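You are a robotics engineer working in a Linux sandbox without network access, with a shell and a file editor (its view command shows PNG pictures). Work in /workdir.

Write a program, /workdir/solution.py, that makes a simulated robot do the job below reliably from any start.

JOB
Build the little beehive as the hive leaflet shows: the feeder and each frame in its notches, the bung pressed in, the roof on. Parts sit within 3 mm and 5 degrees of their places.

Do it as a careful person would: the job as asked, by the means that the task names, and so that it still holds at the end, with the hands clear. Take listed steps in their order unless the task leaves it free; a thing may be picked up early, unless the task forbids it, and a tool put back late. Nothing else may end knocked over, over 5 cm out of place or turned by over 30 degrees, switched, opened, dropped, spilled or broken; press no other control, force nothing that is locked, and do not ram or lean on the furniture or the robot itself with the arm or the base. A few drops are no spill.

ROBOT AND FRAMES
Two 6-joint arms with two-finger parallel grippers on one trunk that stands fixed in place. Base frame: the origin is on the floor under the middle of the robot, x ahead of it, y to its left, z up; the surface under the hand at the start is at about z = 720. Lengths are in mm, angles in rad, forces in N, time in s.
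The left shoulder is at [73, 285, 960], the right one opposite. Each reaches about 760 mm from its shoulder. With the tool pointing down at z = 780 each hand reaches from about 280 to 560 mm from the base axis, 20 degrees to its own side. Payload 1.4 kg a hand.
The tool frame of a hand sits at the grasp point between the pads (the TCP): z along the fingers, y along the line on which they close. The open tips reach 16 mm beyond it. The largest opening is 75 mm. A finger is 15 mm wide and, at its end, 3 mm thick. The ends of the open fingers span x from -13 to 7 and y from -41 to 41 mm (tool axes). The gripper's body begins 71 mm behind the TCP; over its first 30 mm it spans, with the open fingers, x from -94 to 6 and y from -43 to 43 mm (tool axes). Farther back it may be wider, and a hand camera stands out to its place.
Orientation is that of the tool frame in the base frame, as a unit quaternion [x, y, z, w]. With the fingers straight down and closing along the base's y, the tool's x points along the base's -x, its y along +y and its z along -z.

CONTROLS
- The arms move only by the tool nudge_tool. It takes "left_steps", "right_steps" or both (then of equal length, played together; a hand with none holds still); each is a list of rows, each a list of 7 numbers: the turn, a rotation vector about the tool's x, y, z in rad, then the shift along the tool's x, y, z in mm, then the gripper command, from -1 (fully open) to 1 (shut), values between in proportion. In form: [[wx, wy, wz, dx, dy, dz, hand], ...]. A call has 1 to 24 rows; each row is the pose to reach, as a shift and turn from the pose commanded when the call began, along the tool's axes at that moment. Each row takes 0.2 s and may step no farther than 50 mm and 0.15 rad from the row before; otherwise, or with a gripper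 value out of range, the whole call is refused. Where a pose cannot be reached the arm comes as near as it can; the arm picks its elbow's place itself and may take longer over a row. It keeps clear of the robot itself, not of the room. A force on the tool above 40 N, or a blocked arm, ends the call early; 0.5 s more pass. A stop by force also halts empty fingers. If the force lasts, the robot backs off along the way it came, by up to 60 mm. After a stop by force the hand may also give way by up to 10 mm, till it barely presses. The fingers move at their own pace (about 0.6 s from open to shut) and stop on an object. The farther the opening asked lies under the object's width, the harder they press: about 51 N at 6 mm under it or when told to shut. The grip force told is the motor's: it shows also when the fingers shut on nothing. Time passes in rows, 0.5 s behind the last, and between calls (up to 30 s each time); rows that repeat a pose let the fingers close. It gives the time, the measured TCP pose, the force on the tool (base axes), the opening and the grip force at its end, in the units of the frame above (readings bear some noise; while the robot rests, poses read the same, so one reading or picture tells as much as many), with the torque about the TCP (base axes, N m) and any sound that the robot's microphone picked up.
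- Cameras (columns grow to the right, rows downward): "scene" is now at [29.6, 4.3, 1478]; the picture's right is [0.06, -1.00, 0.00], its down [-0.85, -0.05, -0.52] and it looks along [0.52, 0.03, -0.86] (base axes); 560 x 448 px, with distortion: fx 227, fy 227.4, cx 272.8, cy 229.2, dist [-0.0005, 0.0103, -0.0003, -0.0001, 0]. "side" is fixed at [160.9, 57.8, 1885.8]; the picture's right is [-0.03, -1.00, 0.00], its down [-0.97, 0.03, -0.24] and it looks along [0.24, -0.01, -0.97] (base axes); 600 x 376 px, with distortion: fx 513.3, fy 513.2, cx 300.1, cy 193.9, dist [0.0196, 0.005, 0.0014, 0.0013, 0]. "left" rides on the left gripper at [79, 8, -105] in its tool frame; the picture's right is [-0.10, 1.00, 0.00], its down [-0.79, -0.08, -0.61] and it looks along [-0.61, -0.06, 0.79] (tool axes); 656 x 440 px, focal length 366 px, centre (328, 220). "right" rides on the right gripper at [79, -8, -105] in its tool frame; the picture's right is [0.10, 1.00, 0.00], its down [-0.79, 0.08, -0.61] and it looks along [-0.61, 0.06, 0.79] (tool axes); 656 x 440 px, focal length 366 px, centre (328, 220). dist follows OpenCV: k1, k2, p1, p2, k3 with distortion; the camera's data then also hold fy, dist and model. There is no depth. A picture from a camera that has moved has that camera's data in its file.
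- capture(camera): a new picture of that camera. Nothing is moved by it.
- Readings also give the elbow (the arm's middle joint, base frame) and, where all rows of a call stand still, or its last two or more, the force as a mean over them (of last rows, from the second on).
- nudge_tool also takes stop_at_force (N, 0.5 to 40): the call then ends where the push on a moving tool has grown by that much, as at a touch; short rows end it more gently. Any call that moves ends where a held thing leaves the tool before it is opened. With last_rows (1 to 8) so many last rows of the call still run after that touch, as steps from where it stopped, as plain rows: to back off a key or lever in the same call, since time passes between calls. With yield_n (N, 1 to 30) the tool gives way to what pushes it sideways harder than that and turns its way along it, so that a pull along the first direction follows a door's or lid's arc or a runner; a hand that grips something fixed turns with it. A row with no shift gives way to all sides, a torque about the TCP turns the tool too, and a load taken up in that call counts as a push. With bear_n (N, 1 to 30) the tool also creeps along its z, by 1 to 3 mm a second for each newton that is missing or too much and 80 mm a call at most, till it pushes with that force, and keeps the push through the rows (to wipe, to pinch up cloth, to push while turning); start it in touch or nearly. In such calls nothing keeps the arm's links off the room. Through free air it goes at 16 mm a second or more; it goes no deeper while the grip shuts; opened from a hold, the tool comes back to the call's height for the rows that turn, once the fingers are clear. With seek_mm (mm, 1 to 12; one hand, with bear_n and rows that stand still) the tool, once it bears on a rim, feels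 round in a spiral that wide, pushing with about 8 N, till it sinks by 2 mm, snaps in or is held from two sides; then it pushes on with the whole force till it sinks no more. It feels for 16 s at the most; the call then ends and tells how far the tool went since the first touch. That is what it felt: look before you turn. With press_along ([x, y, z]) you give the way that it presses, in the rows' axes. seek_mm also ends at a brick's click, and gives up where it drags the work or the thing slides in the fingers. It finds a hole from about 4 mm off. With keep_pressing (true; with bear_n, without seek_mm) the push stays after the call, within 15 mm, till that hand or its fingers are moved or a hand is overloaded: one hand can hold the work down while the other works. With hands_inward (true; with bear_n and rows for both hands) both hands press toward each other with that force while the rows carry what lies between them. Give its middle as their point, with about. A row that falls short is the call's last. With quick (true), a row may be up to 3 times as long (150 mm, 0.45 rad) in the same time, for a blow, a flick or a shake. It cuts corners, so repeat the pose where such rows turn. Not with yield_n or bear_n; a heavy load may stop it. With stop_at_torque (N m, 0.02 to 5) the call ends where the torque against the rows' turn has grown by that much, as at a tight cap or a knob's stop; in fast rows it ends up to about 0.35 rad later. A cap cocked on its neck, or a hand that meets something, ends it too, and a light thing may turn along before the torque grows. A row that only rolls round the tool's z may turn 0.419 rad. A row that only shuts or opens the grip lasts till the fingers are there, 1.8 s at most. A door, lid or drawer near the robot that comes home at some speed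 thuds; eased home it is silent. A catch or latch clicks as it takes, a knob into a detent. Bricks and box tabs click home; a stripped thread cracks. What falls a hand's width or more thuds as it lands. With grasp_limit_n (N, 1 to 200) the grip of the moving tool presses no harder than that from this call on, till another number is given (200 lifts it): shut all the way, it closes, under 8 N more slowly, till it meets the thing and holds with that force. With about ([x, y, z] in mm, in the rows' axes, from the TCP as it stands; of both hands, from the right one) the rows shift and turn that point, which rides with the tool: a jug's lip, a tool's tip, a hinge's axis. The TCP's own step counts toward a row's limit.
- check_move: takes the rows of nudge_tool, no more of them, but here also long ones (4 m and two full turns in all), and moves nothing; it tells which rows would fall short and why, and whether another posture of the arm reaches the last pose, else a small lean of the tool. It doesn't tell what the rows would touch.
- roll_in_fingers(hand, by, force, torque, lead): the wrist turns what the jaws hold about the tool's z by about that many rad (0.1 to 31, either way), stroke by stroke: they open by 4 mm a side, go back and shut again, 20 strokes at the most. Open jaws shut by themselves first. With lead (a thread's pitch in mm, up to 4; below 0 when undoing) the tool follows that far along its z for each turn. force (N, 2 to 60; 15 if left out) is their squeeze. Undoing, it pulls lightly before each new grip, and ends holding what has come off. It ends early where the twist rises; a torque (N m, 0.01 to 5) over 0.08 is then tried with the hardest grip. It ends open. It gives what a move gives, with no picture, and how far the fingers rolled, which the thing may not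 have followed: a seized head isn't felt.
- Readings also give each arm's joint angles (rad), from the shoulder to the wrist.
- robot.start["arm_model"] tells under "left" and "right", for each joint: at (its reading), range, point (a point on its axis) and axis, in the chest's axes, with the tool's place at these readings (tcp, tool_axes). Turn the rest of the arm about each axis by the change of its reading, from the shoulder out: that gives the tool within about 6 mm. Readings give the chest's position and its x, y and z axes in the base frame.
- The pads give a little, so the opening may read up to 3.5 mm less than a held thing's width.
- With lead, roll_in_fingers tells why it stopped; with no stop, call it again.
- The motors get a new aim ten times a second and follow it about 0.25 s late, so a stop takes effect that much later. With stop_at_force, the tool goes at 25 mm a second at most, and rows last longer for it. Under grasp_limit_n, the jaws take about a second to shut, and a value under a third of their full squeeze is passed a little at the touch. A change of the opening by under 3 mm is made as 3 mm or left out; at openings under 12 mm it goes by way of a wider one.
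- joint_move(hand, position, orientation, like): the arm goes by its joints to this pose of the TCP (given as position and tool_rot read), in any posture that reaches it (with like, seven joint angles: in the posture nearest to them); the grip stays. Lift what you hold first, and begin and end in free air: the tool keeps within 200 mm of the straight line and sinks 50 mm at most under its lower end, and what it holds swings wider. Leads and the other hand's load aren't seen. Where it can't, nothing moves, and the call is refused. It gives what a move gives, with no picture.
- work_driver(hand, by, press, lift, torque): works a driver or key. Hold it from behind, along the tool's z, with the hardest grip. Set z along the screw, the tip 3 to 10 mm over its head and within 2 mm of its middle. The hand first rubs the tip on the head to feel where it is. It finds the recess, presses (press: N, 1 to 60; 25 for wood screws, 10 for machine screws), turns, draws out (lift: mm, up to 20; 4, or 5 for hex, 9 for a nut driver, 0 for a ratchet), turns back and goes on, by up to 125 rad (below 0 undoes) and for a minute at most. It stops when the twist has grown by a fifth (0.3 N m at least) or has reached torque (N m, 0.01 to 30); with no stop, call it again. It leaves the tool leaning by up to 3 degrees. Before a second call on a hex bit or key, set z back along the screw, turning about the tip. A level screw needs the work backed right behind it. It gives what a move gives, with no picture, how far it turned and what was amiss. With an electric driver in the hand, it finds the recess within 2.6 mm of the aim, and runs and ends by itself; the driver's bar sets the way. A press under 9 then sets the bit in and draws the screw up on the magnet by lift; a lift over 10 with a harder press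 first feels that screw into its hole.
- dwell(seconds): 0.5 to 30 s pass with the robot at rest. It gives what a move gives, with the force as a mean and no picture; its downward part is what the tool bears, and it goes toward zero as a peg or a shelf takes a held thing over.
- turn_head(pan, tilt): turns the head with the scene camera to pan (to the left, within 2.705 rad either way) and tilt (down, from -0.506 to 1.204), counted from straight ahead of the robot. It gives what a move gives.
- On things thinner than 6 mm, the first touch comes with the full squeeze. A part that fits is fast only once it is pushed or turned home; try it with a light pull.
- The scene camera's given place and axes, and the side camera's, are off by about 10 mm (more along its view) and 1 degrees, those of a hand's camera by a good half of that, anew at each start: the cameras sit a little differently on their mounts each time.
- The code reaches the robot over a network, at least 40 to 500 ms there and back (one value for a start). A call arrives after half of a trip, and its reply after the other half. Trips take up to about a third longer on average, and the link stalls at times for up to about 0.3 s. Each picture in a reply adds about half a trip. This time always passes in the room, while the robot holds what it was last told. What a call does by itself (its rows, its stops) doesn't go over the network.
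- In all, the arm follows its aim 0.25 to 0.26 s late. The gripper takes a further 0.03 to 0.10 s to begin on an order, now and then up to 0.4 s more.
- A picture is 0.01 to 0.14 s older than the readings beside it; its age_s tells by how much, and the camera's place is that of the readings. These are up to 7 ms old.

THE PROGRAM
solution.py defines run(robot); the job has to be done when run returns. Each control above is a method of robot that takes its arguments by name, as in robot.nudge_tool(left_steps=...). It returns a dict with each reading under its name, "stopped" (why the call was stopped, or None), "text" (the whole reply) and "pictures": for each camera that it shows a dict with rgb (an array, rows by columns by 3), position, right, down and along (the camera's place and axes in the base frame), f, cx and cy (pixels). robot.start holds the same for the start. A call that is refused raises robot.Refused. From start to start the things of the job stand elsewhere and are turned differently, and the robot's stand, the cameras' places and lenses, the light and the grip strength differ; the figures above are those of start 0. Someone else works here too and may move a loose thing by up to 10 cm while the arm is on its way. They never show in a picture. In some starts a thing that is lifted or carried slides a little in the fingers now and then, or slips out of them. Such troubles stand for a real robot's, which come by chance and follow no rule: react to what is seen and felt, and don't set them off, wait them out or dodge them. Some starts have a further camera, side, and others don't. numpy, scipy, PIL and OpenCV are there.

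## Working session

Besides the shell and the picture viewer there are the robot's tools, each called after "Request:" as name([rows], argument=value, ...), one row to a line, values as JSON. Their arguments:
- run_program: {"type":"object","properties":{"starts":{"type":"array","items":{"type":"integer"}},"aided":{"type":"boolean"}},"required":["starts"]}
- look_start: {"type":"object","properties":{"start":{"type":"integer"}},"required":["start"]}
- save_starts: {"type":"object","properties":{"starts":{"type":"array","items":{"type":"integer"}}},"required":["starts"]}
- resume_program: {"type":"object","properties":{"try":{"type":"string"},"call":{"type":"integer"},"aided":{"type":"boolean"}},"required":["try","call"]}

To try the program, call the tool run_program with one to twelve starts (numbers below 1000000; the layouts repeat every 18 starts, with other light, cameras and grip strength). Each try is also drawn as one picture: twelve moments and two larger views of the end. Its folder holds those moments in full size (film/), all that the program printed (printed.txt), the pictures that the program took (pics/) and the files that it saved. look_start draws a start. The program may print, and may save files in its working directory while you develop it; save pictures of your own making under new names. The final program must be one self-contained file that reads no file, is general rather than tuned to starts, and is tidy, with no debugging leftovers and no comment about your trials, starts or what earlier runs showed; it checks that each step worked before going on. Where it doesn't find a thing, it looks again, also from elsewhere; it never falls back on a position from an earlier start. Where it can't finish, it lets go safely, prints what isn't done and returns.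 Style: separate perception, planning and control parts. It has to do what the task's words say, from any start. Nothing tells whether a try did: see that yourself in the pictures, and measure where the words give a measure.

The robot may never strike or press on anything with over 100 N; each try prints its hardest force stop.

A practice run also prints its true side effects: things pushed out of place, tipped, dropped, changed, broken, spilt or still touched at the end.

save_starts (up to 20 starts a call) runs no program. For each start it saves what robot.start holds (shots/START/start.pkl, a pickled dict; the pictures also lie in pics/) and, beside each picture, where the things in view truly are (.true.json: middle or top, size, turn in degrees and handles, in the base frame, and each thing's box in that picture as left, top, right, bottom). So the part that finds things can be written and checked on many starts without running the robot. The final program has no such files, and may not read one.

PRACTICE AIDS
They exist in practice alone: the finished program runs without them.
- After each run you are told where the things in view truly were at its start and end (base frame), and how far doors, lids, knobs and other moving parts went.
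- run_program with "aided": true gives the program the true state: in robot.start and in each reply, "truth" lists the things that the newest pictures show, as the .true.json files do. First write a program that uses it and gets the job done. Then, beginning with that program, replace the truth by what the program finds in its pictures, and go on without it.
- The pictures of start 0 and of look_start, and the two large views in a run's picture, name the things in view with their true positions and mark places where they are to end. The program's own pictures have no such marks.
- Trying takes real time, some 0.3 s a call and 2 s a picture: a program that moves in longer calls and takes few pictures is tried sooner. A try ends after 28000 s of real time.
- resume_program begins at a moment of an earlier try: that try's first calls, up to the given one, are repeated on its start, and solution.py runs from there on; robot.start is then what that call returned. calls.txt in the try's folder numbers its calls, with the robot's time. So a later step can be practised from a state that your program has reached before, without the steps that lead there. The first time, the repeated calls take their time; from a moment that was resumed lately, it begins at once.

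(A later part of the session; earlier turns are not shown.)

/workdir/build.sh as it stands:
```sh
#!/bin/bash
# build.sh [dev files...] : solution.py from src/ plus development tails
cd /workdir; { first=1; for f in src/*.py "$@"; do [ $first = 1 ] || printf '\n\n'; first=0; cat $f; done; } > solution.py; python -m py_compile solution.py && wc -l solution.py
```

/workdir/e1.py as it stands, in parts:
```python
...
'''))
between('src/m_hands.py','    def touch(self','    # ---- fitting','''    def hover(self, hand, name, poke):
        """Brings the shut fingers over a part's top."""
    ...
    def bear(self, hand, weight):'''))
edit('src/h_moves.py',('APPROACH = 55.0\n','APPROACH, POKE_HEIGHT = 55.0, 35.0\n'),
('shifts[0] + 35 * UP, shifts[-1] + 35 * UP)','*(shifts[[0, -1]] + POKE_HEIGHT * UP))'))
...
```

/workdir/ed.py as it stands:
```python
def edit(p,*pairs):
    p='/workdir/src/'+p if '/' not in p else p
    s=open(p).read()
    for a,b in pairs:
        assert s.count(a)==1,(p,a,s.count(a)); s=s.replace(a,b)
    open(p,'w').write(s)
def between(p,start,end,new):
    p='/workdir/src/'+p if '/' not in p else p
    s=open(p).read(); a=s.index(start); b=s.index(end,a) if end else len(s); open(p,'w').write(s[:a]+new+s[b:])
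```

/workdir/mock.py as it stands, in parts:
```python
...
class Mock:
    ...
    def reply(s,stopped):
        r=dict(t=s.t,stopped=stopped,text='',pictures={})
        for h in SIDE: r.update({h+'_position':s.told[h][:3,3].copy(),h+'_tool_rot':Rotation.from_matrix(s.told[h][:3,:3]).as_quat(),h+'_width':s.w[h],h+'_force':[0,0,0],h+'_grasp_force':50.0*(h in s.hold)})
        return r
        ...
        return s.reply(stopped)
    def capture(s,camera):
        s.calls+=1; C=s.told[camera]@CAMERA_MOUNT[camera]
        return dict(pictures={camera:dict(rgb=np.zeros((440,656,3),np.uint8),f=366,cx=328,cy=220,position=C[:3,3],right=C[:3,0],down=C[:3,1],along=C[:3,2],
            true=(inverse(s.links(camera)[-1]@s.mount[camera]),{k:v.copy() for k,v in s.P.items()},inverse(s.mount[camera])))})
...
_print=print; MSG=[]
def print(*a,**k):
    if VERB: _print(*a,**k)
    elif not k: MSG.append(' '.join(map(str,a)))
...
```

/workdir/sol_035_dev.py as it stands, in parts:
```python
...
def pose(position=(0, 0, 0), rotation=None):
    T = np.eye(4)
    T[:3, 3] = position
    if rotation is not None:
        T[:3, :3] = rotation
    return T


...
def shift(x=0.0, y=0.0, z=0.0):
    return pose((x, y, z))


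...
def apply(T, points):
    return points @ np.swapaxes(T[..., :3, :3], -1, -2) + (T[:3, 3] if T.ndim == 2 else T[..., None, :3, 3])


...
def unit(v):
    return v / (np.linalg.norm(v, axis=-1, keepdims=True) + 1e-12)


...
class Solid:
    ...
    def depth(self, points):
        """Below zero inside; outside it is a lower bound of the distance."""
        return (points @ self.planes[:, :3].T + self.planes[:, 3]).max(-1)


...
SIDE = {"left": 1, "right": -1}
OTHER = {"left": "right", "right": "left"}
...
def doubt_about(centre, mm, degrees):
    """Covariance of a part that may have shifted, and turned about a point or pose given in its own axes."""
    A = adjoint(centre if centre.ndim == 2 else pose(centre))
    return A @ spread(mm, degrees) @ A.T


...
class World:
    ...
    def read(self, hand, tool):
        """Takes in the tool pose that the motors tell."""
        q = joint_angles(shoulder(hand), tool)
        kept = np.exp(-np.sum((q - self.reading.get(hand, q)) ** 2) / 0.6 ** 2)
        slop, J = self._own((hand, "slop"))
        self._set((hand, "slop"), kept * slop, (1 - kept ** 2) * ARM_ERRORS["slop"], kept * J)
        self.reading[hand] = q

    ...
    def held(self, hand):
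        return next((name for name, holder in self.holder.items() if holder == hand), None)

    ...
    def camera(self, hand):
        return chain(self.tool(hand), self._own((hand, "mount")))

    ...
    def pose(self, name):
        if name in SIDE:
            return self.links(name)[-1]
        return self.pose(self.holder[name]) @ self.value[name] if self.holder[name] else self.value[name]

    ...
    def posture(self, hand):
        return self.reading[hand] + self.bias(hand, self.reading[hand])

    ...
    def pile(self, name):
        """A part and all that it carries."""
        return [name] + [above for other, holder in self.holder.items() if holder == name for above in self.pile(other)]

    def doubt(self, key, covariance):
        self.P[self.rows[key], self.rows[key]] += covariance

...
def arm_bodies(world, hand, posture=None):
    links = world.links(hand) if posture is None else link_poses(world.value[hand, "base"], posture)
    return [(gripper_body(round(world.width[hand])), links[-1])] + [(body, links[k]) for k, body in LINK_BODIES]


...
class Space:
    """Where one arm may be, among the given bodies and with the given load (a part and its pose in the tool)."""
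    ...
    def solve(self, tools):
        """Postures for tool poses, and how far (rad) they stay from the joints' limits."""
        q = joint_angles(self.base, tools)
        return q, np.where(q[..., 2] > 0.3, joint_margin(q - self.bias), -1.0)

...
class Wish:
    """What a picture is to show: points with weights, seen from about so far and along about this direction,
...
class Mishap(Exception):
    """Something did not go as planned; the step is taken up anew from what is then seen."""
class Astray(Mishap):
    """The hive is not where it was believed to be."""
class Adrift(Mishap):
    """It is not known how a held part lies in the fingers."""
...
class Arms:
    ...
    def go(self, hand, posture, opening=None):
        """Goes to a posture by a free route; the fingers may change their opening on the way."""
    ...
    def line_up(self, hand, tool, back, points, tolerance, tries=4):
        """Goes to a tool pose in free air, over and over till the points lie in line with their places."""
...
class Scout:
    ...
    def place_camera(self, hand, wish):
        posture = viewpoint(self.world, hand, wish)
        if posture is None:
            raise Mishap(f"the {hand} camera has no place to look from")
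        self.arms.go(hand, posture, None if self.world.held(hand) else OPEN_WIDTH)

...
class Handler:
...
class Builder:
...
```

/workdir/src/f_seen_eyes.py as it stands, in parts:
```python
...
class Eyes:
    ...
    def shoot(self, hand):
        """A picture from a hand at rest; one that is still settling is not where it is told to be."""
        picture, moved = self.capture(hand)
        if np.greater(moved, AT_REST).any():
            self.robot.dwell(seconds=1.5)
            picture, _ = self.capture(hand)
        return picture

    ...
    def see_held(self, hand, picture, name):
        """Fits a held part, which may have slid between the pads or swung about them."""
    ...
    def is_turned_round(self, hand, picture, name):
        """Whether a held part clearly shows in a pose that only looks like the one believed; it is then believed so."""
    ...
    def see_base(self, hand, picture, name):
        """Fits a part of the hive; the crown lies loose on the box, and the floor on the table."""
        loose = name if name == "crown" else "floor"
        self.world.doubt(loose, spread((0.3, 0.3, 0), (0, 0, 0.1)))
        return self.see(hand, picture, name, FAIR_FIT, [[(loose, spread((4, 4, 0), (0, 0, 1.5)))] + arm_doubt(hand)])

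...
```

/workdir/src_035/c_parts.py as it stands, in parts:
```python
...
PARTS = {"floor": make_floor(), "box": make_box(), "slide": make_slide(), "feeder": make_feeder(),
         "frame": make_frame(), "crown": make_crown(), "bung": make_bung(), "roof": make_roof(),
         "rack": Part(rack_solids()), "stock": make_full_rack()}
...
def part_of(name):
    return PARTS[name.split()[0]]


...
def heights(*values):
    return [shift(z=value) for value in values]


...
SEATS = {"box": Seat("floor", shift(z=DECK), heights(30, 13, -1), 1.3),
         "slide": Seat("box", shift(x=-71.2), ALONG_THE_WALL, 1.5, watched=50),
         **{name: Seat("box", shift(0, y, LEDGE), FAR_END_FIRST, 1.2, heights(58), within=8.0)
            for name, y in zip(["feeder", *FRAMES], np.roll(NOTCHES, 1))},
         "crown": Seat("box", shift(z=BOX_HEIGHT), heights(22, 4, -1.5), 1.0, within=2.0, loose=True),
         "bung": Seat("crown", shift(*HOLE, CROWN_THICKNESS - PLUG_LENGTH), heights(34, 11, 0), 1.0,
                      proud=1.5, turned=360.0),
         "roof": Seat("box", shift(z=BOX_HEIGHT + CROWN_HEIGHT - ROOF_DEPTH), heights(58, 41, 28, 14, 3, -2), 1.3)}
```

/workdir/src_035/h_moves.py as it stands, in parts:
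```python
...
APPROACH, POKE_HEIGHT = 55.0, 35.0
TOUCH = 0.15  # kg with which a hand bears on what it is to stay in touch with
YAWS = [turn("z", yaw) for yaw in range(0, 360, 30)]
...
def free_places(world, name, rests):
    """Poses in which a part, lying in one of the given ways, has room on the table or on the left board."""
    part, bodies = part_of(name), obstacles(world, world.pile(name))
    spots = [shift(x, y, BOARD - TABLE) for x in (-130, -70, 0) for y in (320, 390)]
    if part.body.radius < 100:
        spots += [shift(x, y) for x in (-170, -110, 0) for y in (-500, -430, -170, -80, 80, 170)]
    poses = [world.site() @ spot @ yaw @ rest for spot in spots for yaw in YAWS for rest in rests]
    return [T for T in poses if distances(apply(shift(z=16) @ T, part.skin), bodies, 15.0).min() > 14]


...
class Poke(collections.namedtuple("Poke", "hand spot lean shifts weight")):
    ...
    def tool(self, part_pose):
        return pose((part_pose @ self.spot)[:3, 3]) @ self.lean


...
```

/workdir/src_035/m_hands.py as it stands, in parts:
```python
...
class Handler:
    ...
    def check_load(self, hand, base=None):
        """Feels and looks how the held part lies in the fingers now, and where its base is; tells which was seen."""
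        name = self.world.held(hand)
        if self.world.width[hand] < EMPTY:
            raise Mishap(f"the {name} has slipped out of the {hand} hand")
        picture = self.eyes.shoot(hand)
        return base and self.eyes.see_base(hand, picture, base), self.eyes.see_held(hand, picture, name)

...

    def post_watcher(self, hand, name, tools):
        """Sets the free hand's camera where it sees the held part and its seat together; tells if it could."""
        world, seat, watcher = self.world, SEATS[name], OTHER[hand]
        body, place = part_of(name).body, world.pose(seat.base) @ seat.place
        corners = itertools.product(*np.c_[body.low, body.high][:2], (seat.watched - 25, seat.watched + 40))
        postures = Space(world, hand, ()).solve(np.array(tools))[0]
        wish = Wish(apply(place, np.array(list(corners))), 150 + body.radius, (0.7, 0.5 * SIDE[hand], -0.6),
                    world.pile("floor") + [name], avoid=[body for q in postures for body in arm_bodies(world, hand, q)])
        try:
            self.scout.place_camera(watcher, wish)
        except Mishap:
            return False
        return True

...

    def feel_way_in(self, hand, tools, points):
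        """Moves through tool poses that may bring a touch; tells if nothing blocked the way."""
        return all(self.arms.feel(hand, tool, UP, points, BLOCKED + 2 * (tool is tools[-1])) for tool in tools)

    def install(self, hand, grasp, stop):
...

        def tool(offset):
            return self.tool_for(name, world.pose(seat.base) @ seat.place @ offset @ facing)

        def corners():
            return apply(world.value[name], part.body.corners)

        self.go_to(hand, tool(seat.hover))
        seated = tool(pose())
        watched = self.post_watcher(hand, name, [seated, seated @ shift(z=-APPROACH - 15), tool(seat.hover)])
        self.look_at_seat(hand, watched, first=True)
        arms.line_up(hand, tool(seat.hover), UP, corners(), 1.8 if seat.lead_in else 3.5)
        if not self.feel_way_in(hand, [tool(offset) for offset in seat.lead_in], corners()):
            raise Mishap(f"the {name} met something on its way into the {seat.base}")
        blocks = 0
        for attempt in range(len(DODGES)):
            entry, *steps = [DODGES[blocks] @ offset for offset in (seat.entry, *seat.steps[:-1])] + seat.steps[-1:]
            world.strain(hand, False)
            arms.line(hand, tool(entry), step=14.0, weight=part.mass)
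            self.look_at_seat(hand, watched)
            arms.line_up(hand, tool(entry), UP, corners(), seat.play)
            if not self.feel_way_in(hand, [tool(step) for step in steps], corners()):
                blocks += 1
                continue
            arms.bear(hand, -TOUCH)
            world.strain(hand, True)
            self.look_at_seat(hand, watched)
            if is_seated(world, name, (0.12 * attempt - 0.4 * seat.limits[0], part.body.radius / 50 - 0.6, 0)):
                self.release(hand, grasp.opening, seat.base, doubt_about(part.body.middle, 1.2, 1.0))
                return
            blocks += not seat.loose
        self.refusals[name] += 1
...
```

View /workdir/v/out.png

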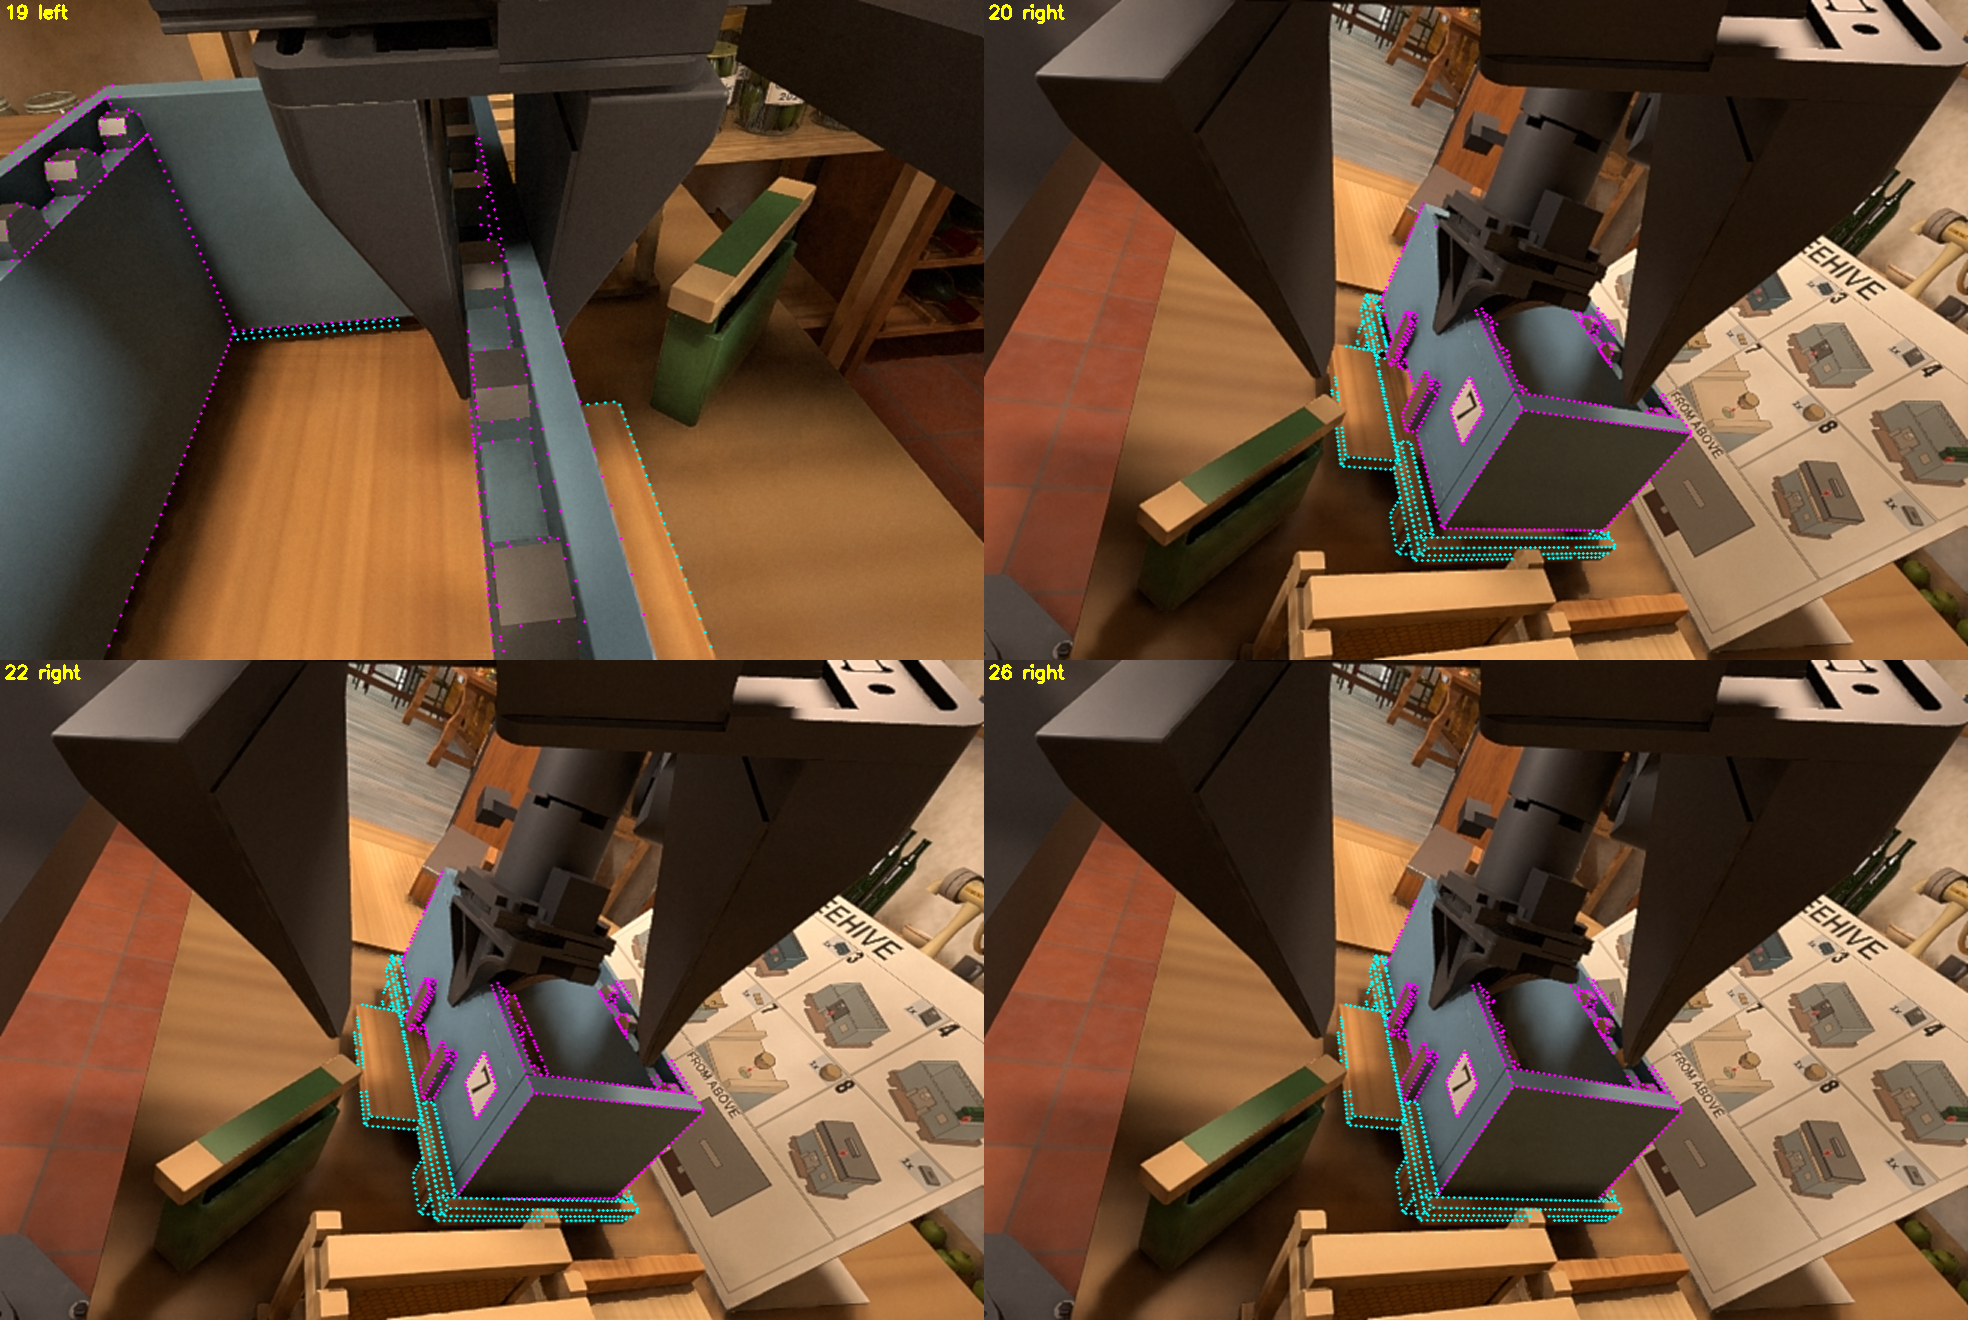

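```bash
cd /workdir; export OMP_NUM_THREADS=1 OPENBLAS_NUM_THREADS=1; rm -rf src_037; cp -r src src_037; cat src/g_space.py | sed -n 1,60p; sed -n 110,204p src/l_scout.py; cat ed.py
```

```text
# ======================================================================================
# Planning I: free space and routes through it
# ======================================================================================

# The robot's plate, mast and shoulders: with room round the plate, and without it for where space is cramped.
UPPER_TRUNK = [block((-100, 75), (-75, 75), (0, 1600)), *[block((-10, 122), span(238, 362, s), (0, 985)) for s in BOTH]]
ROOMY_TRUNK, BARE_TRUNK = (Body([block((-100, 157 + room), (-417 - room, 417 + room), (0, 880)), *UPPER_TRUNK], 0)
                           for room in (11, 0))
TABLE_TOP = Body([block((0, 2000), (-2000, 2000), (0, TABLE))], 0)
# Room that the arms keep out of till they have seen what is there.
UNSEEN = Body([block((150, 2000), (-2000, 2000), (0, 850)), block((560, 2000), (-280, 280), (0, 1000)),
               block((-500, 2000), (-2000, -640), (0, 2000))], 0)
TRAVEL_GAPS = (18.0, 10.0, 4.0)


def obstacles(world, without=()):
    room = [BARE_TRUNK if world.cramped else ROOMY_TRUNK, TABLE_TOP] + [UNSEEN] * (world.surveyed_site is None)
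    return [(body, pose()) for body in room] + scenery(world, without)


class Space:
    """Where one arm may be, among the given bodies and with the given load (a part and its pose in the tool)."""

    def __init__(self, world, hand, bodies, load=None):
        self.hand, self.bodies, self.load = hand, bodies, load
        self.base, self.bias = world.value[hand, "base"], world.bias(hand, world.reading[hand])

    @classmethod
    def now(cls, world, hand):
        name = world.held(hand)
        bodies = obstacles(world, world.pile(name) if name else ()) + arm_bodies(world, OTHER[hand])
        return cls(world, hand, bodies, name and (part_of(name), world.value[name]))

    def solve(self, tools):
        """Postures for tool poses, and how far (rad) they stay from the joints' limits."""
        q = joint_angles(self.base, tools)
        return q, np.where(q[..., 2] > 0.3, joint_margin(q - self.bias), -1.0)

    def tool(self, q):
        return link_poses(self.base, q)[..., -1, :, :]

    def clearance(self, q, width, limit=30.0):
        """For each of several postures, the least gap that the arm and its load leave."""
        balls = arm_balls(round(width))
        links = link_poses(self.base, q)
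        points = np.concatenate([apply(links[:, k], balls[balls[:, 0] == k, 1:4]) for k in (1, 2, 3, 6)], 1)
        radii = balls[:, 4] + 2.0 * (balls[:, 4] > 0)
        gaps = (distances(points, self.bodies, radii + limit) - radii).min(1)
        if self.load:
            part, grip = self.load
            poses, arm = links[:, -1] @ grip, balls[:, 0] < 6
            own = distances(apply(inverse(poses), points[:, arm]), [(part.body, pose())], radii[arm] + limit)
            others = distances(apply(poses, part.skin), self.bodies, limit)
            gaps = np.min([gaps, (own - radii[arm]).min(1), others.min(1)], 0)
        return gaps

    def sweep(self, a, b, step=12.0):
        """Postures from a to b, about `step` mm apart."""
        return np.linspace(a, b, 2 + int(travel(a, b) / step))

        while len(views) < 2 or len(views) < 5 and np.any([view.shows(points) for view in views], 0).mean() < share:
            views.append(self.next_view(hand, zone, views))
        return views

    def sight(self, name, views, zone, guesses=()):
        rests = lying_poses(self.world, name, self.fallen.get(name))
        return self.believe(name, search(views, name, rests, *zone, guesses))

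    def believe(self, name, sightings):
        """Believes the best of a part's sightings, if it is any good; gives them all."""
        self.world.forget(name)
        if sightings and sightings[0].rating > 0.5:
            best = sightings[0]
            doubt = best.covariance + doubt_about(part_of(name).body.middle, 2.5, 0.8)
            self.world.put(name, inverse(self.world.pose("floor")) @ best.T, doubt, on="floor")
        return sightings

    def settle(self, name, hand, views, zone, sightings):
        """Looks from ever new places till one sighting of a part stands out; tells if one does."""
        world, views, sights = self.world, list(views), []
        for _ in range(7):
            if stands_out(sightings, 15 - 4 * len(sights)):
                return True
            if name in world.holder and len(sights) < (4 if sightings[0].rating > 0.58 else 1):
                views.append(self.view_of(hand, Wish.of(world, name, (1, 0, -1), sights)))
                sights.append(unit(middle_of(world, name) - views[-1].eye))
            else:
                zone, sights = self.zone(hand), []
                views.append(self.next_view(hand, zone, views))
            sightings = self.sight(name, views[-7:], zone, [s.T for s in sightings[:3]])
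        world.forget(name)
        return False

    def lose(self, name, fallen=False):
        self.last_seen[name] = middle_of(self.world, name)
        self.fallen[name] = self.last_seen[name] if fallen else None
        self.world.forget(name)

    def find(self, name):
        """Looks for a part round where it was last seen, then all over the table."""
        home = HOMES.get(name, "right")
        places = [(hand, self.zone(hand)) for hand in (home, OTHER[home])]
        if name in self.last_seen:
            point = self.last_seen[name]
            places.insert(0, ("left" if point[1] > 0 else "right", around(point, 140)))
        seat = SEATS[name]
        guesses = [self.last_rest[name]] if name in self.last_rest else []
        guesses += [self.world.pose(seat.base) @ seat.place] if self.fallen.get(name) is not None else []
        for hand, zone in places:
            self.arms.park(OTHER[hand])
            views = [self.next_view(hand, zone, [])]
            views.append(self.next_view(hand, zone, views))
            if self.settle(name, hand, views, zone, self.sight(name, views, zone, guesses)):
                return
        raise Mishap(f"the {name} is not to be seen")

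    def find_rack(self):
        """Finds the rack with its frames; gives the views of that side of the table."""
        world, zone = self.world, self.zone("right")
        middle = world.pose("floor")[:2, 3] + (-100, -300)
        points = np.vstack([grid(middle - (100, 160), middle + (100, 160), z, 50) for z in (BOARD, BOARD + 85)])
        for lean in (0.0, 0.4, -0.4):
            picture = self.view_of("right", Wish(points, 370, (0.6, lean, -0.8))).picture
            if self.eyes.spot("right", picture, "stock", zone, FAIR_FIT):
                break
        views = self.tour("right", [View(world, "right", picture)], 0.93)
        sightings = self.sight("stock", views, zone, [world.pose("stock")] if "stock" in world.holder else [])
        if not self.settle("stock", "right", views, zone, sightings):
            raise Mishap("the rack of frames is not to be seen")
        world.put("rack", pose(), spread(0.3, 0.05), on="stock")
        world.forget("stock")
        for name, y in zip(FRAMES, NOTCHES):
            world.put(name, shift(0, y, RACK_LEDGE), spread((1.5, 0.7, 0.3), 0.7), on="rack", holder="rack")
        return views

    def survey(self):
        """Finds the floor, the rack and as many of the parts as show."""
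        world = self.world
        for hand in SIDE:
            self.arms.park(hand)
        self.anchor("left")
        self.view_of("left", Wish(apply(world.pose("floor"), PARTS["floor"].body.corners), 300, (0.7, -0.3, -0.7)))
        views = {"left": self.tour("left", [], 0.8)}
        self.arms.park("left")
        self.anchor("right")
        views["right"] = self.find_rack()
        hung = {"feeder": [world.pose("rack") @ shift(0, NOTCHES[5], RACK_LEDGE)]}
        found = {name: self.sight(name, views[hand], self.zone(hand), hung.get(name, ()))
                 for name, hand in HOMES.items()}
        world.surveyed_site = world.site()
        for name, hand in HOMES.items():
            if not stands_out(found[name], 15):
                self.arms.park(OTHER[hand])
                self.settle(name, hand, views[hand], self.zone(hand), found[name])
        return True
def edit(p,*pairs):
    p='/workdir/src/'+p if '/' not in p else p
    s=open(p).read()
    for a,b in pairs:
        assert s.count(a)==1,(p,a,s.count(a)); s=s.replace(a,b)
    open(p,'w').write(s)
def between(p,start,end,new):
    p='/workdir/src/'+p if '/' not in p else p
    s=open(p).read(); a=s.index(start); b=s.index(end,a) if end else len(s); open(p,'w').write(s[:a]+new+s[b:])
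```

```bash
cd /workdir; export OMP_NUM_THREADS=1 OPENBLAS_NUM_THREADS=1; python - <<'E'
from ed import *
between('m_hands.py','    def post_watcher','    def feel_way_in','''    def post_watcher(self, hand, tools, sights):
        """Sets the free hand's camera where it sees the held part and its seat together, and leaves room for these
        tool poses; tells if it could. It shuns the directions of the sights so far, and adds its own to them."""
        world, name, watcher = self.world, self.world.held(hand), OTHER[hand]
        seat, body = SEATS[name], part_of(name).body
        corners = itertools.product(*np.c_[body.low, body.high][:2], (seat.watched - 25, seat.watched + 40))
        points = apply(world.pose(seat.base) @ seat.place, np.array(list(corners)))
        room = [body for q in Space(world, hand, ()).solve(np.array(tools))[0] for body in arm_bodies(world, hand, q)]
        wish = Wish(points, 150 + body.radius, (0.7, 0.5 * SIDE[hand], -0.6), world.pile("floor") + [name], sights,
                    avoid=room)
        try:
            self.scout.place_camera(watcher, wish)
        except Mishap:
            return False
        sights.append(unit(wish.middle - world.camera(watcher)[0][:3, 3]))
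        return True

    def watch(self, watcher, name, first=False):
        """Looks at the other hand's part and at its base; tells which of the two was seen."""
        picture = self.eyes.shoot(watcher)
        seen = self.eyes.see_base(watcher, picture, SEATS[name].base), self.eyes.see_held(watcher, picture, name)
        if first and self.eyes.is_turned_round(watcher, picture, name):
            raise Mishap(f"the {name} is held the wrong way round")
        return seen

    def watch_from_aside(self, hand, tools, sights):
        """Takes the watching camera to another side for one look, since a picture tells little of depth."""
        watcher = OTHER[hand]
        post = self.world.posture(watcher)
        if self.post_watcher(hand, tools, sights):
            self.watch(watcher, self.world.held(hand))
        self.arms.go(watcher, post)

    def look_at_seat(self, hand, watched, first=False):
        name = self.world.held(hand)
        base = SEATS[name].base
        seen = [self.check_load(hand, base)]
        if watched:
            seen.append(self.watch(OTHER[hand], name, first))
        base_seen, part_seen = zip(*seen)
        if False in base_seen and not any(base_seen):
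            raise Astray(f"the {base} is not where it was")
        if False in part_seen and not any(part_seen):
            raise Adrift(f"the {name} is not seen in the {hand} hand")

''')
edit('m_hands.py',
('''        seated = tool(pose())
        watched = self.post_watcher(hand, name, [seated, seated @ shift(z=-APPROACH - 15), tool(seat.hover)])
''','''        ahead, sights = [tool(pose()), tool(pose()) @ shift(z=-APPROACH - 15), tool(seat.hover)], []
        watched = self.post_watcher(hand, ahead, sights)
'''),
('''            self.look_at_seat(hand, watched)
            arms.line_up(hand, tool(entry)''','''            if watched and (attempt or part.body.radius > LARGE):
                self.watch_from_aside(hand, ahead, sights)
            self.look_at_seat(hand, watched)
            arms.line_up(hand, tool(entry)'''),
('''                blocks += 1
                continue''','''                world.doubt(name, doubt_about(grasp.T, (2.5, 0.5, 2.5), (0.5, 3, 0.5)))
                blocks += 1
                continue'''))
edit('h_moves.py',('if part.body.radius < 100:','if part.body.radius < LARGE:'),
('TOUCH = 0.15 ','LARGE = 100.0  # mm of radius from which a part counts as large\nTOUCH = 0.15 '))
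edit('c_parts.py',('heights(58, 41, 28, 14, 3, -2), 1.3)}','heights(58, 41, 28, 14, 3, -2), 1.3,\n                      within=5.5)}'))
edit('/workdir/mock.py',('    def capture(s,camera):','    def dwell(s,seconds): s.t+=seconds; return s.reply(None)\n    def capture(s,camera):'))
E
python - <<'E'
import glob
for f in sorted(glob.glob('/workdir/src/*.py')): exec(compile(open(f).read(),f,'exec'))
print({k:round(p.body.radius) for k,p in PARTS.items()})
E
nproc; grep -c . src/m_hands.py; awk 'length>120' src/*.py
(for L in 0,1,2,3,4 5,6,7,8,9 10,11,12,13 14,15,16,17; do python mock.py $L box crown roof > v/mk_$L.txt 2>&1 & done; wait; cat v/mk_0,1,2,3,4.txt v/mk_5,6,7,8,9.txt v/mk_10,11,12,13.txt v/mk_14,15,16,17.txt | cut -c1-260)
```

```text
{'floor': 166, 'box': 150, 'slide': 52, 'feeder': 73, 'frame': 72, 'crown': 139, 'bung': 26, 'roof': 157, 'rack': 218, 'stock': 159}
1
265
== 0 sim 244 cpu 108 calls 193 bad {} hits {'box>floor': -4.7, 'crown>box': -4.9, 'l>roof': -6.9} 
    {'crown': 'r(w13 t20 m17) r(w13 t40 m36)'} 
    ['drag roof [-24.2   0.6   0. ]', 'The hive is built.']
== 1 sim 197 cpu 74 calls 149 bad {} hits {'box>floor': -5.3, 'crown>box': -3.2} 
    {'crown': 'r~(w13 t35 m27) l~(w13 t72 m68) r(w13 t39 m24)'} 
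    ['The hive is built.']
== 2 sim 230 cpu 272 calls 181 bad {} hits {'box>floor': -4.7, 'crown>box': -3.8, 'l>roof': -7.0} 
    {'crown': 'r~(w13 t41 m55) l(w13 t70 m69)', 'roof': 'l(w15 t5 m39) l(w15 t65 m12)'} 
    ['Trouble: no free route for the right arm.', 'drag roof [-72.2  -1.    0. ]', 'The hive is built.']
== 3 sim 181 cpu 20 calls 127 bad {} hits {'box>floor': -4.6} 
    {} 
    ['The hive is built.']
== 4 sim 237 cpu 32 calls 178 bad {} hits {'box>floor': -4.7, 'crown>box': -3.3, 'l>roof': -7.5} 
    {'crown': 'r~(w13 t35 m43) l~(w13 t80 m62) r(w13 t49 m31)'} 
    ['drag roof [-120.2   -0.1    0. ]', 'The hive is built.']
== 5 sim 190 cpu 126 calls 145 bad {} hits {'box>floor': -4.7, 'crown>box': -3.2} 
    {'crown': 'r(w13 t50 a42 m23) l(w13 t49 m48)'} 
    ['The hive is built.']
== 6 sim 201 cpu 106 calls 165 bad {} hits {'box>floor': -4.7, 'crown>box': -3.8, 'l>roof': -7.5} 
    {'roof': 'l(w15 t44 m18) l(w15 t64 m12)'} 
    ['drag roof [-48.1   1.4   0. ]', 'The hive is built.']
== 7 sim 157 cpu 40 calls 121 bad {} hits {'box>floor': -4.5} 
    {} 
    ['The hive is built.']
== 8 sim 176 cpu 82 calls 138 bad {} hits {'box>floor': -4.7} 
    {'crown': 'r~(w13 t35 m30) l(w13 t69 m73)'} 
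    ['The hive is built.']
== 9 sim 159 cpu 26 calls 120 bad {} hits {'box>floor': -4.5} 
    {} 
    ['The hive is built.']
== 10 sim 204 cpu 205 calls 158 bad {} hits {'box>floor': -4.7, 'l>roof': -7.2} 
    {'roof': 'l(w15 t4 m34) l(w15 t54 m32)'} 
    ['drag roof [-24.2  -0.6   0. ]', 'The hive is built.']
== 11 sim 152 cpu 44 calls 120 bad {} hits {'box>floor': -4.7} 
    {} 
    ['The hive is built.']
== 12 sim 156 cpu 41 calls 122 bad {} hits {'box>floor': -4.7} 
    {} 
    ['The hive is built.']
== 13 sim 179 cpu 48 calls 129 bad {'roof': 3} hits {'box>floor': -4.5} 
    {} 
    ['The hive is built.']
== 14 sim 181 cpu 189 calls 142 bad {} hits {'box>floor': -4.7} 
    {'crown': 'r~(w13 t35 m53) l(w13 t69 m65)'} 
    ['The hive is built.']
== 15 sim 180 cpu 70 calls 139 bad {} hits {'box>floor': -4.7} 
    {'crown': 'r(w13 t20 m21) l(w13 t29 m51)'} 
    ['The hive is built.']
== 16 sim 158 cpu 44 calls 119 bad {} hits {'box>floor': -4.7} 
    {} 
    ['The hive is built.']
== 17 sim 302 cpu 107 calls 232 bad {} hits {'box>floor': -7.9, 'r>crown': -6.5, 'r>rack': -4.7, 'crown>box': -4.1, 'l>roof': -7.0} 
    {'crown': 'r~(w13 t41 m30) l~(w13 t80 m58) r(w13 t49 m31)', 'roof': 'l~(w15 t87 m37) r(w46 t89 m18)'} 
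    ['drag crown [-24. -72.   0.]', 'drag roof [-144.2    0.4    0. ]', 'Trouble: no free route for the right arm.', 'The hive is built.']
```

```bash
cd /workdir; export OMP_NUM_THREADS=1 OPENBLAS_NUM_THREADS=1; cat > v/pre1.py <<'E'
_rec=Builder.recover
def rec(s,m): _print('   TB',[f.name for f in traceback.extract_tb(m.__traceback__)]); _rec(s,m)
Builder.recover=rec
_pw=Handler.post_watcher
def pw(s,h,t,sights):
    t0=time.time(); r=_pw(s,h,t,sights); _print('   post',s.world.held(h),r,np.round(sights[-1]*10) if sights else None,s.world.pose(OTHER[h])[:3,3],'%.0fs'%(time.time()-t0)); return r
Handler.post_watcher=pw
E
PRE=v/pre1.py V=1 timeout 550 python mock.py 17,2 box crown roof 2>&1 | cut -c1-200 | grep -v "HIT l roof" | tail -70
```

```text
    HIT left roof -1.6685160728302435 call 154 ['build', 'fit', 'keep_at', '<lambda>', 'advance', 'make_room', 'drag', 'glide', 'glide', '_follow']
    HIT left roof -1.282182850385766 call 154 ['build', 'fit', 'keep_at', '<lambda>', 'advance', 'make_room', 'drag', 'glide', 'glide', '_follow']
    HIT left roof -1.6639753477059003 call 155 ['build', 'fit', 'keep_at', '<lambda>', 'advance', 'make_room', 'drag', 'glide', 'glide', '_follow']
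    HIT left roof -2.029012054009172 call 155 ['build', 'fit', 'keep_at', '<lambda>', 'advance', 'make_room', 'drag', 'glide', 'glide', '_follow']
    HIT left roof -1.3768078054998796 call 156 ['build', 'fit', 'keep_at', '<lambda>', 'advance', 'make_room', 'drag', 'glide', 'glide', '_follow']
    HIT left roof -2.144855575140582 call 156 ['build', 'fit', 'keep_at', '<lambda>', 'advance', 'make_room', 'drag', 'glide', 'glide', '_follow']
    HIT left roof -5.604465370943444 call 163 ['build', 'fit', 'keep_at', '<lambda>', 'advance', 'make_room', 'drag', 'rise', 'bear', 'line', '_follow']
    HIT left roof -5.182904398353571 call 163 ['build', 'fit', 'keep_at', '<lambda>', 'advance', 'make_room', 'drag', 'rise', 'bear', 'line', '_follow']
    PLAN roof l~(w15 t87 m37) r(w46 t89 m18) 9.3s
    PLAN roof l~(w15 t87 m34) r(w46 t89 m13) 2.0s
    PLAN roof r~(w46 t90 m22) l(w15 t85 m14) 1.8s
Trouble: no free route for the right arm.
   TB ['keep_at', '<lambda>', 'advance', 'carry', 'go_to', 'go']
    PLAN roof r~(w46 t90 m22) l(w15 t85 m14) 1.9s
    PLAN roof l(w15 t84 m14) 0.1s
   post roof True [ 8.  5. -2.] [ 463.7 -102.3  893.5] 0s
   post roof True [ 3.  8. -4.] [ 525.6 -220.7  973.3] 0s
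The hive is built.
== 17 sim 302 cpu 82 calls 232 bad {} hits {'box>floor': -7.9, 'r>crown': -6.5, 'r>rack': -4.7, 'crown>box': -4.1, 'l>roof': -7.0} 
    {'crown': 'r~(w13 t41 m30) l~(w13 t80 m58) r(w13 t49 m31)', 'roof': 'l~(w15 t87 m37) r(w46 t89 m18)'} 
    ['drag crown [-24. -72.   0.]', 'drag roof [-144.2    0.4    0. ]']
    PLAN box l(w13 t24 m23) 0.1s
    PLAN box l(w13 t23 m23) 0.1s
   post box True [ 8.  4. -4.] [375.6 -60.9 892.1] 0s
   post box True [ 3.  8. -6.] [ 479.  -124.8  912.1] 0s
    HIT box floor -3.688143349687948 call 49 [ 1.2 -1.  31.9] ['advance', 'carry', 'install', 'bear', 'line', '_follow']
    HIT box floor -4.712974811769527 call 49 [ 0.3 -0.5 30.7] ['advance', 'carry', 'install', 'bear', 'line', '_follow']
    HIT box floor -4.733824846014954 call 49 [-0.1 -0.3 30.2] ['advance', 'carry', 'install', 'bear', 'line', '_follow']
    PLAN crown r~(w13 t41 m55) l(w13 t70 m69) 46.6s
    PLAN crown r~(w13 t41 m55) l(w13 t70 m69) 2.1s
Trouble: no free route for the right arm.
   TB ['keep_at', '<lambda>', 'advance', 'carry', 'go_to', 'go']
    PLAN crown r~(w13 t41 m55) l(w13 t70 m69) 2.2s
    PLAN crown l(w13 t70 m70) 0.1s
   post crown True [ 6.  8. -1.] [ 439.  -145.   925.5] 0s
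   post crown True [ 8.  6. -1.] [ 391.9 -105.6  924.8] 1s
    HIT crown box -3.5481402184569006 call 96 [  0.9   0.6 106. ] ['advance', 'carry', 'install', 'bear', 'line', '_follow']
    HIT crown box -3.8054752615813143 call 96 [  0.7   0.7 105.4] ['advance', 'carry', 'install', 'bear', 'line', '_follow']
    PLAN roof None 1.9s
    HIT left roof -2.907791291218814 call 112 ['build', 'fit', 'keep_at', '<lambda>', 'advance', 'make_room', 'drag', 'touch', 'line', '_follow']
    HIT left roof -1.507102416184921 call 113 ['build', 'fit', 'keep_at', '<lambda>', 'advance', 'make_room', 'drag', 'touch', 'bear', 'line', '_follow']
    HIT left roof -1.708132361559251 call 114 ['build', 'fit', 'keep_at', '<lambda>', 'advance', 'make_room', 'drag', 'bear', 'line', '_follow']
    HIT left roof -1.5518964453488024 call 114 ['build', 'fit', 'keep_at', '<lambda>', 'advance', 'make_room', 'drag', 'bear', 'line', '_follow']
    HIT left roof -3.4750125878640574 call 115 ['build', 'fit', 'keep_at', '<lambda>', 'advance', 'make_room', 'drag', 'glide', 'glide', '_follow']
    HIT left roof -2.6042841800613132 call 115 ['build', 'fit', 'keep_at', '<lambda>', 'advance', 'make_room', 'drag', 'glide', 'glide', '_follow']
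    HIT left roof -5.124172521158902 call 115 ['build', 'fit', 'keep_at', '<lambda>', 'advance', 'make_room', 'drag', 'glide', 'glide', '_follow']
    HIT left roof -6.15418027102678 call 115 ['build', 'fit', 'keep_at', '<lambda>', 'advance', 'make_room', 'drag', 'glide', 'glide', '_follow']
    HIT left roof -5.918610003804565 call 116 ['build', 'fit', 'keep_at', '<lambda>', 'advance', 'make_room', 'drag', 'glide', 'glide', '_follow']
    HIT left roof -6.794624690869318 call 116 ['build', 'fit', 'keep_at', '<lambda>', 'advance', 'make_room', 'drag', 'glide', 'glide', '_follow']
    HIT left roof -7.01382841261759 call 117 ['build', 'fit', 'keep_at', '<lambda>', 'advance', 'make_room', 'drag', 'glide', 'glide', '_follow']
    HIT left roof -5.319058573493384 call 117 ['build', 'fit', 'keep_at', '<lambda>', 'advance', 'make_room', 'drag', 'glide', 'glide', '_follow']
    HIT left roof -1.671630552611873 call 118 ['build', 'fit', 'keep_at', '<lambda>', 'advance', 'make_room', 'drag', 'glide', 'glide', '_follow']
    HIT left roof -2.2280285613121578 call 118 ['build', 'fit', 'keep_at', '<lambda>', 'advance', 'make_room', 'drag', 'glide', 'glide', '_follow']
    HIT left roof -2.0803270752418257 call 119 ['build', 'fit', 'keep_at', '<lambda>', 'advance', 'make_room', 'drag', 'glide', 'glide', '_follow']
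    HIT left roof -1.4890541938718798 call 119 ['build', 'fit', 'keep_at', '<lambda>', 'advance', 'make_room', 'drag', 'glide', 'glide', '_follow']
    HIT left roof -2.3353387265635774 call 120 ['build', 'fit', 'keep_at', '<lambda>', 'advance', 'make_room', 'drag', 'glide', 'glide', '_follow']
    HIT left roof -1.9036012476966562 call 120 ['build', 'fit', 'keep_at', '<lambda>', 'advance', 'make_room', 'drag', 'glide', 'glide', '_follow']
    HIT left roof -1.981486579307898 call 121 ['build', 'fit', 'keep_at', '<lambda>', 'advance', 'make_room', 'drag', 'glide', 'glide', '_follow']
    HIT left roof -2.4799839037608535 call 122 ['build', 'fit', 'keep_at', '<lambda>', 'advance', 'make_room', 'drag', 'glide', 'glide', '_follow']
    HIT left roof -2.320747377952898 call 123 ['build', 'fit', 'keep_at', '<lambda>', 'advance', 'make_room', 'drag', 'rise', 'bear', 'line', '_follow']
    PLAN roof l(w15 t5 m39) l(w15 t65 m12) 99.7s
    PLAN roof l(w15 t5 m33) l(w15 t65 m13) 4.1s
    PLAN roof l(w15 t65 m12) 0.1s
    PLAN roof l(w15 t64 m12) 0.1s
   post roof True [ 8.  5. -2.] [418.6 -44.7 897.1] 0s
   post roof True [ 3.  8. -4.] [ 481.8 -155.5  981.2] 0s
The hive is built.
== 2 sim 230 cpu 180 calls 181 bad {} hits {'box>floor': -4.7, 'crown>box': -3.8, 'l>roof': -7.0} 
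    {'crown': 'r~(w13 t41 m55) l(w13 t70 m69)', 'roof': 'l(w15 t5 m39) l(w15 t65 m12)'} 
    ['drag roof [-72.2  -1.    0. ]']
```

```bash
cd /workdir; export OMP_NUM_THREADS=1 OPENBLAS_NUM_THREADS=1; PRE=v/pre1.py V=1 timeout 550 python mock.py 17 box crown 2>&1 | cut -c1-220 | grep -v "'glide'" | head -40
```

```text
    PLAN box l(w13 t36 m31) 0.1s
    PLAN box l(w13 t35 m32) 0.1s
   post box True [ 8.  4. -4.] [ 421.1 -113.   891.5] 0s
   post box True [ 3.  6. -7.] [ 525.3 -162.2  936.4] 0s
    HIT box floor -4.8122660298482725 call 48 [-1.2 -1.5 30.7] ['advance', 'carry', 'install', 'bear', 'line', '_follow']
    HIT box floor -7.880399989927014 call 48 [-1.5 -1.3 30.3] ['advance', 'carry', 'install', 'bear', 'line', '_follow']
    PLAN crown None 14.5s
    HIT right crown -1.770035109493664 call 63 ['build', 'fit', 'keep_at', '<lambda>', 'advance', 'make_room', 'drag', 'touch', 'line', '_follow']
    HIT right crown -6.527611495049998 call 74 ['build', 'fit', 'keep_at', '<lambda>', 'advance', 'make_room', 'drag', 'rise', 'bear', 'line', '_follow']
    HIT right rack -4.147761739029875 call 74 ['build', 'fit', 'keep_at', '<lambda>', 'advance', 'make_room', 'drag', 'rise', 'bear', 'line', '_follow']
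    HIT right crown -6.1200540241569685 call 74 ['build', 'fit', 'keep_at', '<lambda>', 'advance', 'make_room', 'drag', 'rise', 'bear', 'line', '_follow']
    HIT right rack -4.7296300430411975 call 74 ['build', 'fit', 'keep_at', '<lambda>', 'advance', 'make_room', 'drag', 'rise', 'bear', 'line', '_follow']
    HIT right crown -6.487977094943642 call 74 ['build', 'fit', 'keep_at', '<lambda>', 'advance', 'make_room', 'drag', 'rise', 'bear', 'line', '_follow']
    HIT right crown -6.506134439493121 call 74 ['build', 'fit', 'keep_at', '<lambda>', 'advance', 'make_room', 'drag', 'rise', 'bear', 'line', '_follow']
    HIT right crown -2.413805969058375 call 74 ['build', 'fit', 'keep_at', '<lambda>', 'advance', 'make_room', 'drag', 'rise', 'bear', 'line', '_follow']
    PLAN crown r~(w13 t41 m30) l~(w13 t80 m58) r(w13 t49 m31) 9.0s
    PLAN crown r~(w13 t41 m16) l~(w13 t80 m58) r(w13 t49 m31) 3.2s
    PLAN crown l~(w13 t80 m59) r(w13 t49 m31) 1.3s
    PLAN crown r(w13 t49 m30) 0.0s
   post crown True [ 7. -7. -1.] [452.1 142.8 929.8] 0s
   post crown True [ 3. -9. -1.] [542.4 197.4 911.9] 1s
    HIT crown box -3.8523011387933437 call 129 [  0.6  -0.8 105.5] ['advance', 'carry', 'install', 'bear', 'line', '_follow']
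    HIT crown box -4.113405728907573 call 129 [  0.3  -1.  104.9] ['advance', 'carry', 'install', 'bear', 'line', '_follow']
The hive is built.
== 17 sim 185 cpu 51 calls 140 bad {} hits {'box>floor': -7.9, 'r>crown': -6.5, 'r>rack': -4.7, 'crown>box': -4.1} 
    {'crown': 'r~(w13 t41 m30) l~(w13 t80 m58) r(w13 t49 m31)'} 
    ['drag crown [-24. -72.   0.]']
```

```bash
cd /workdir; ./build.sh dev_rec.py
```

```text
2956 solution.py
```

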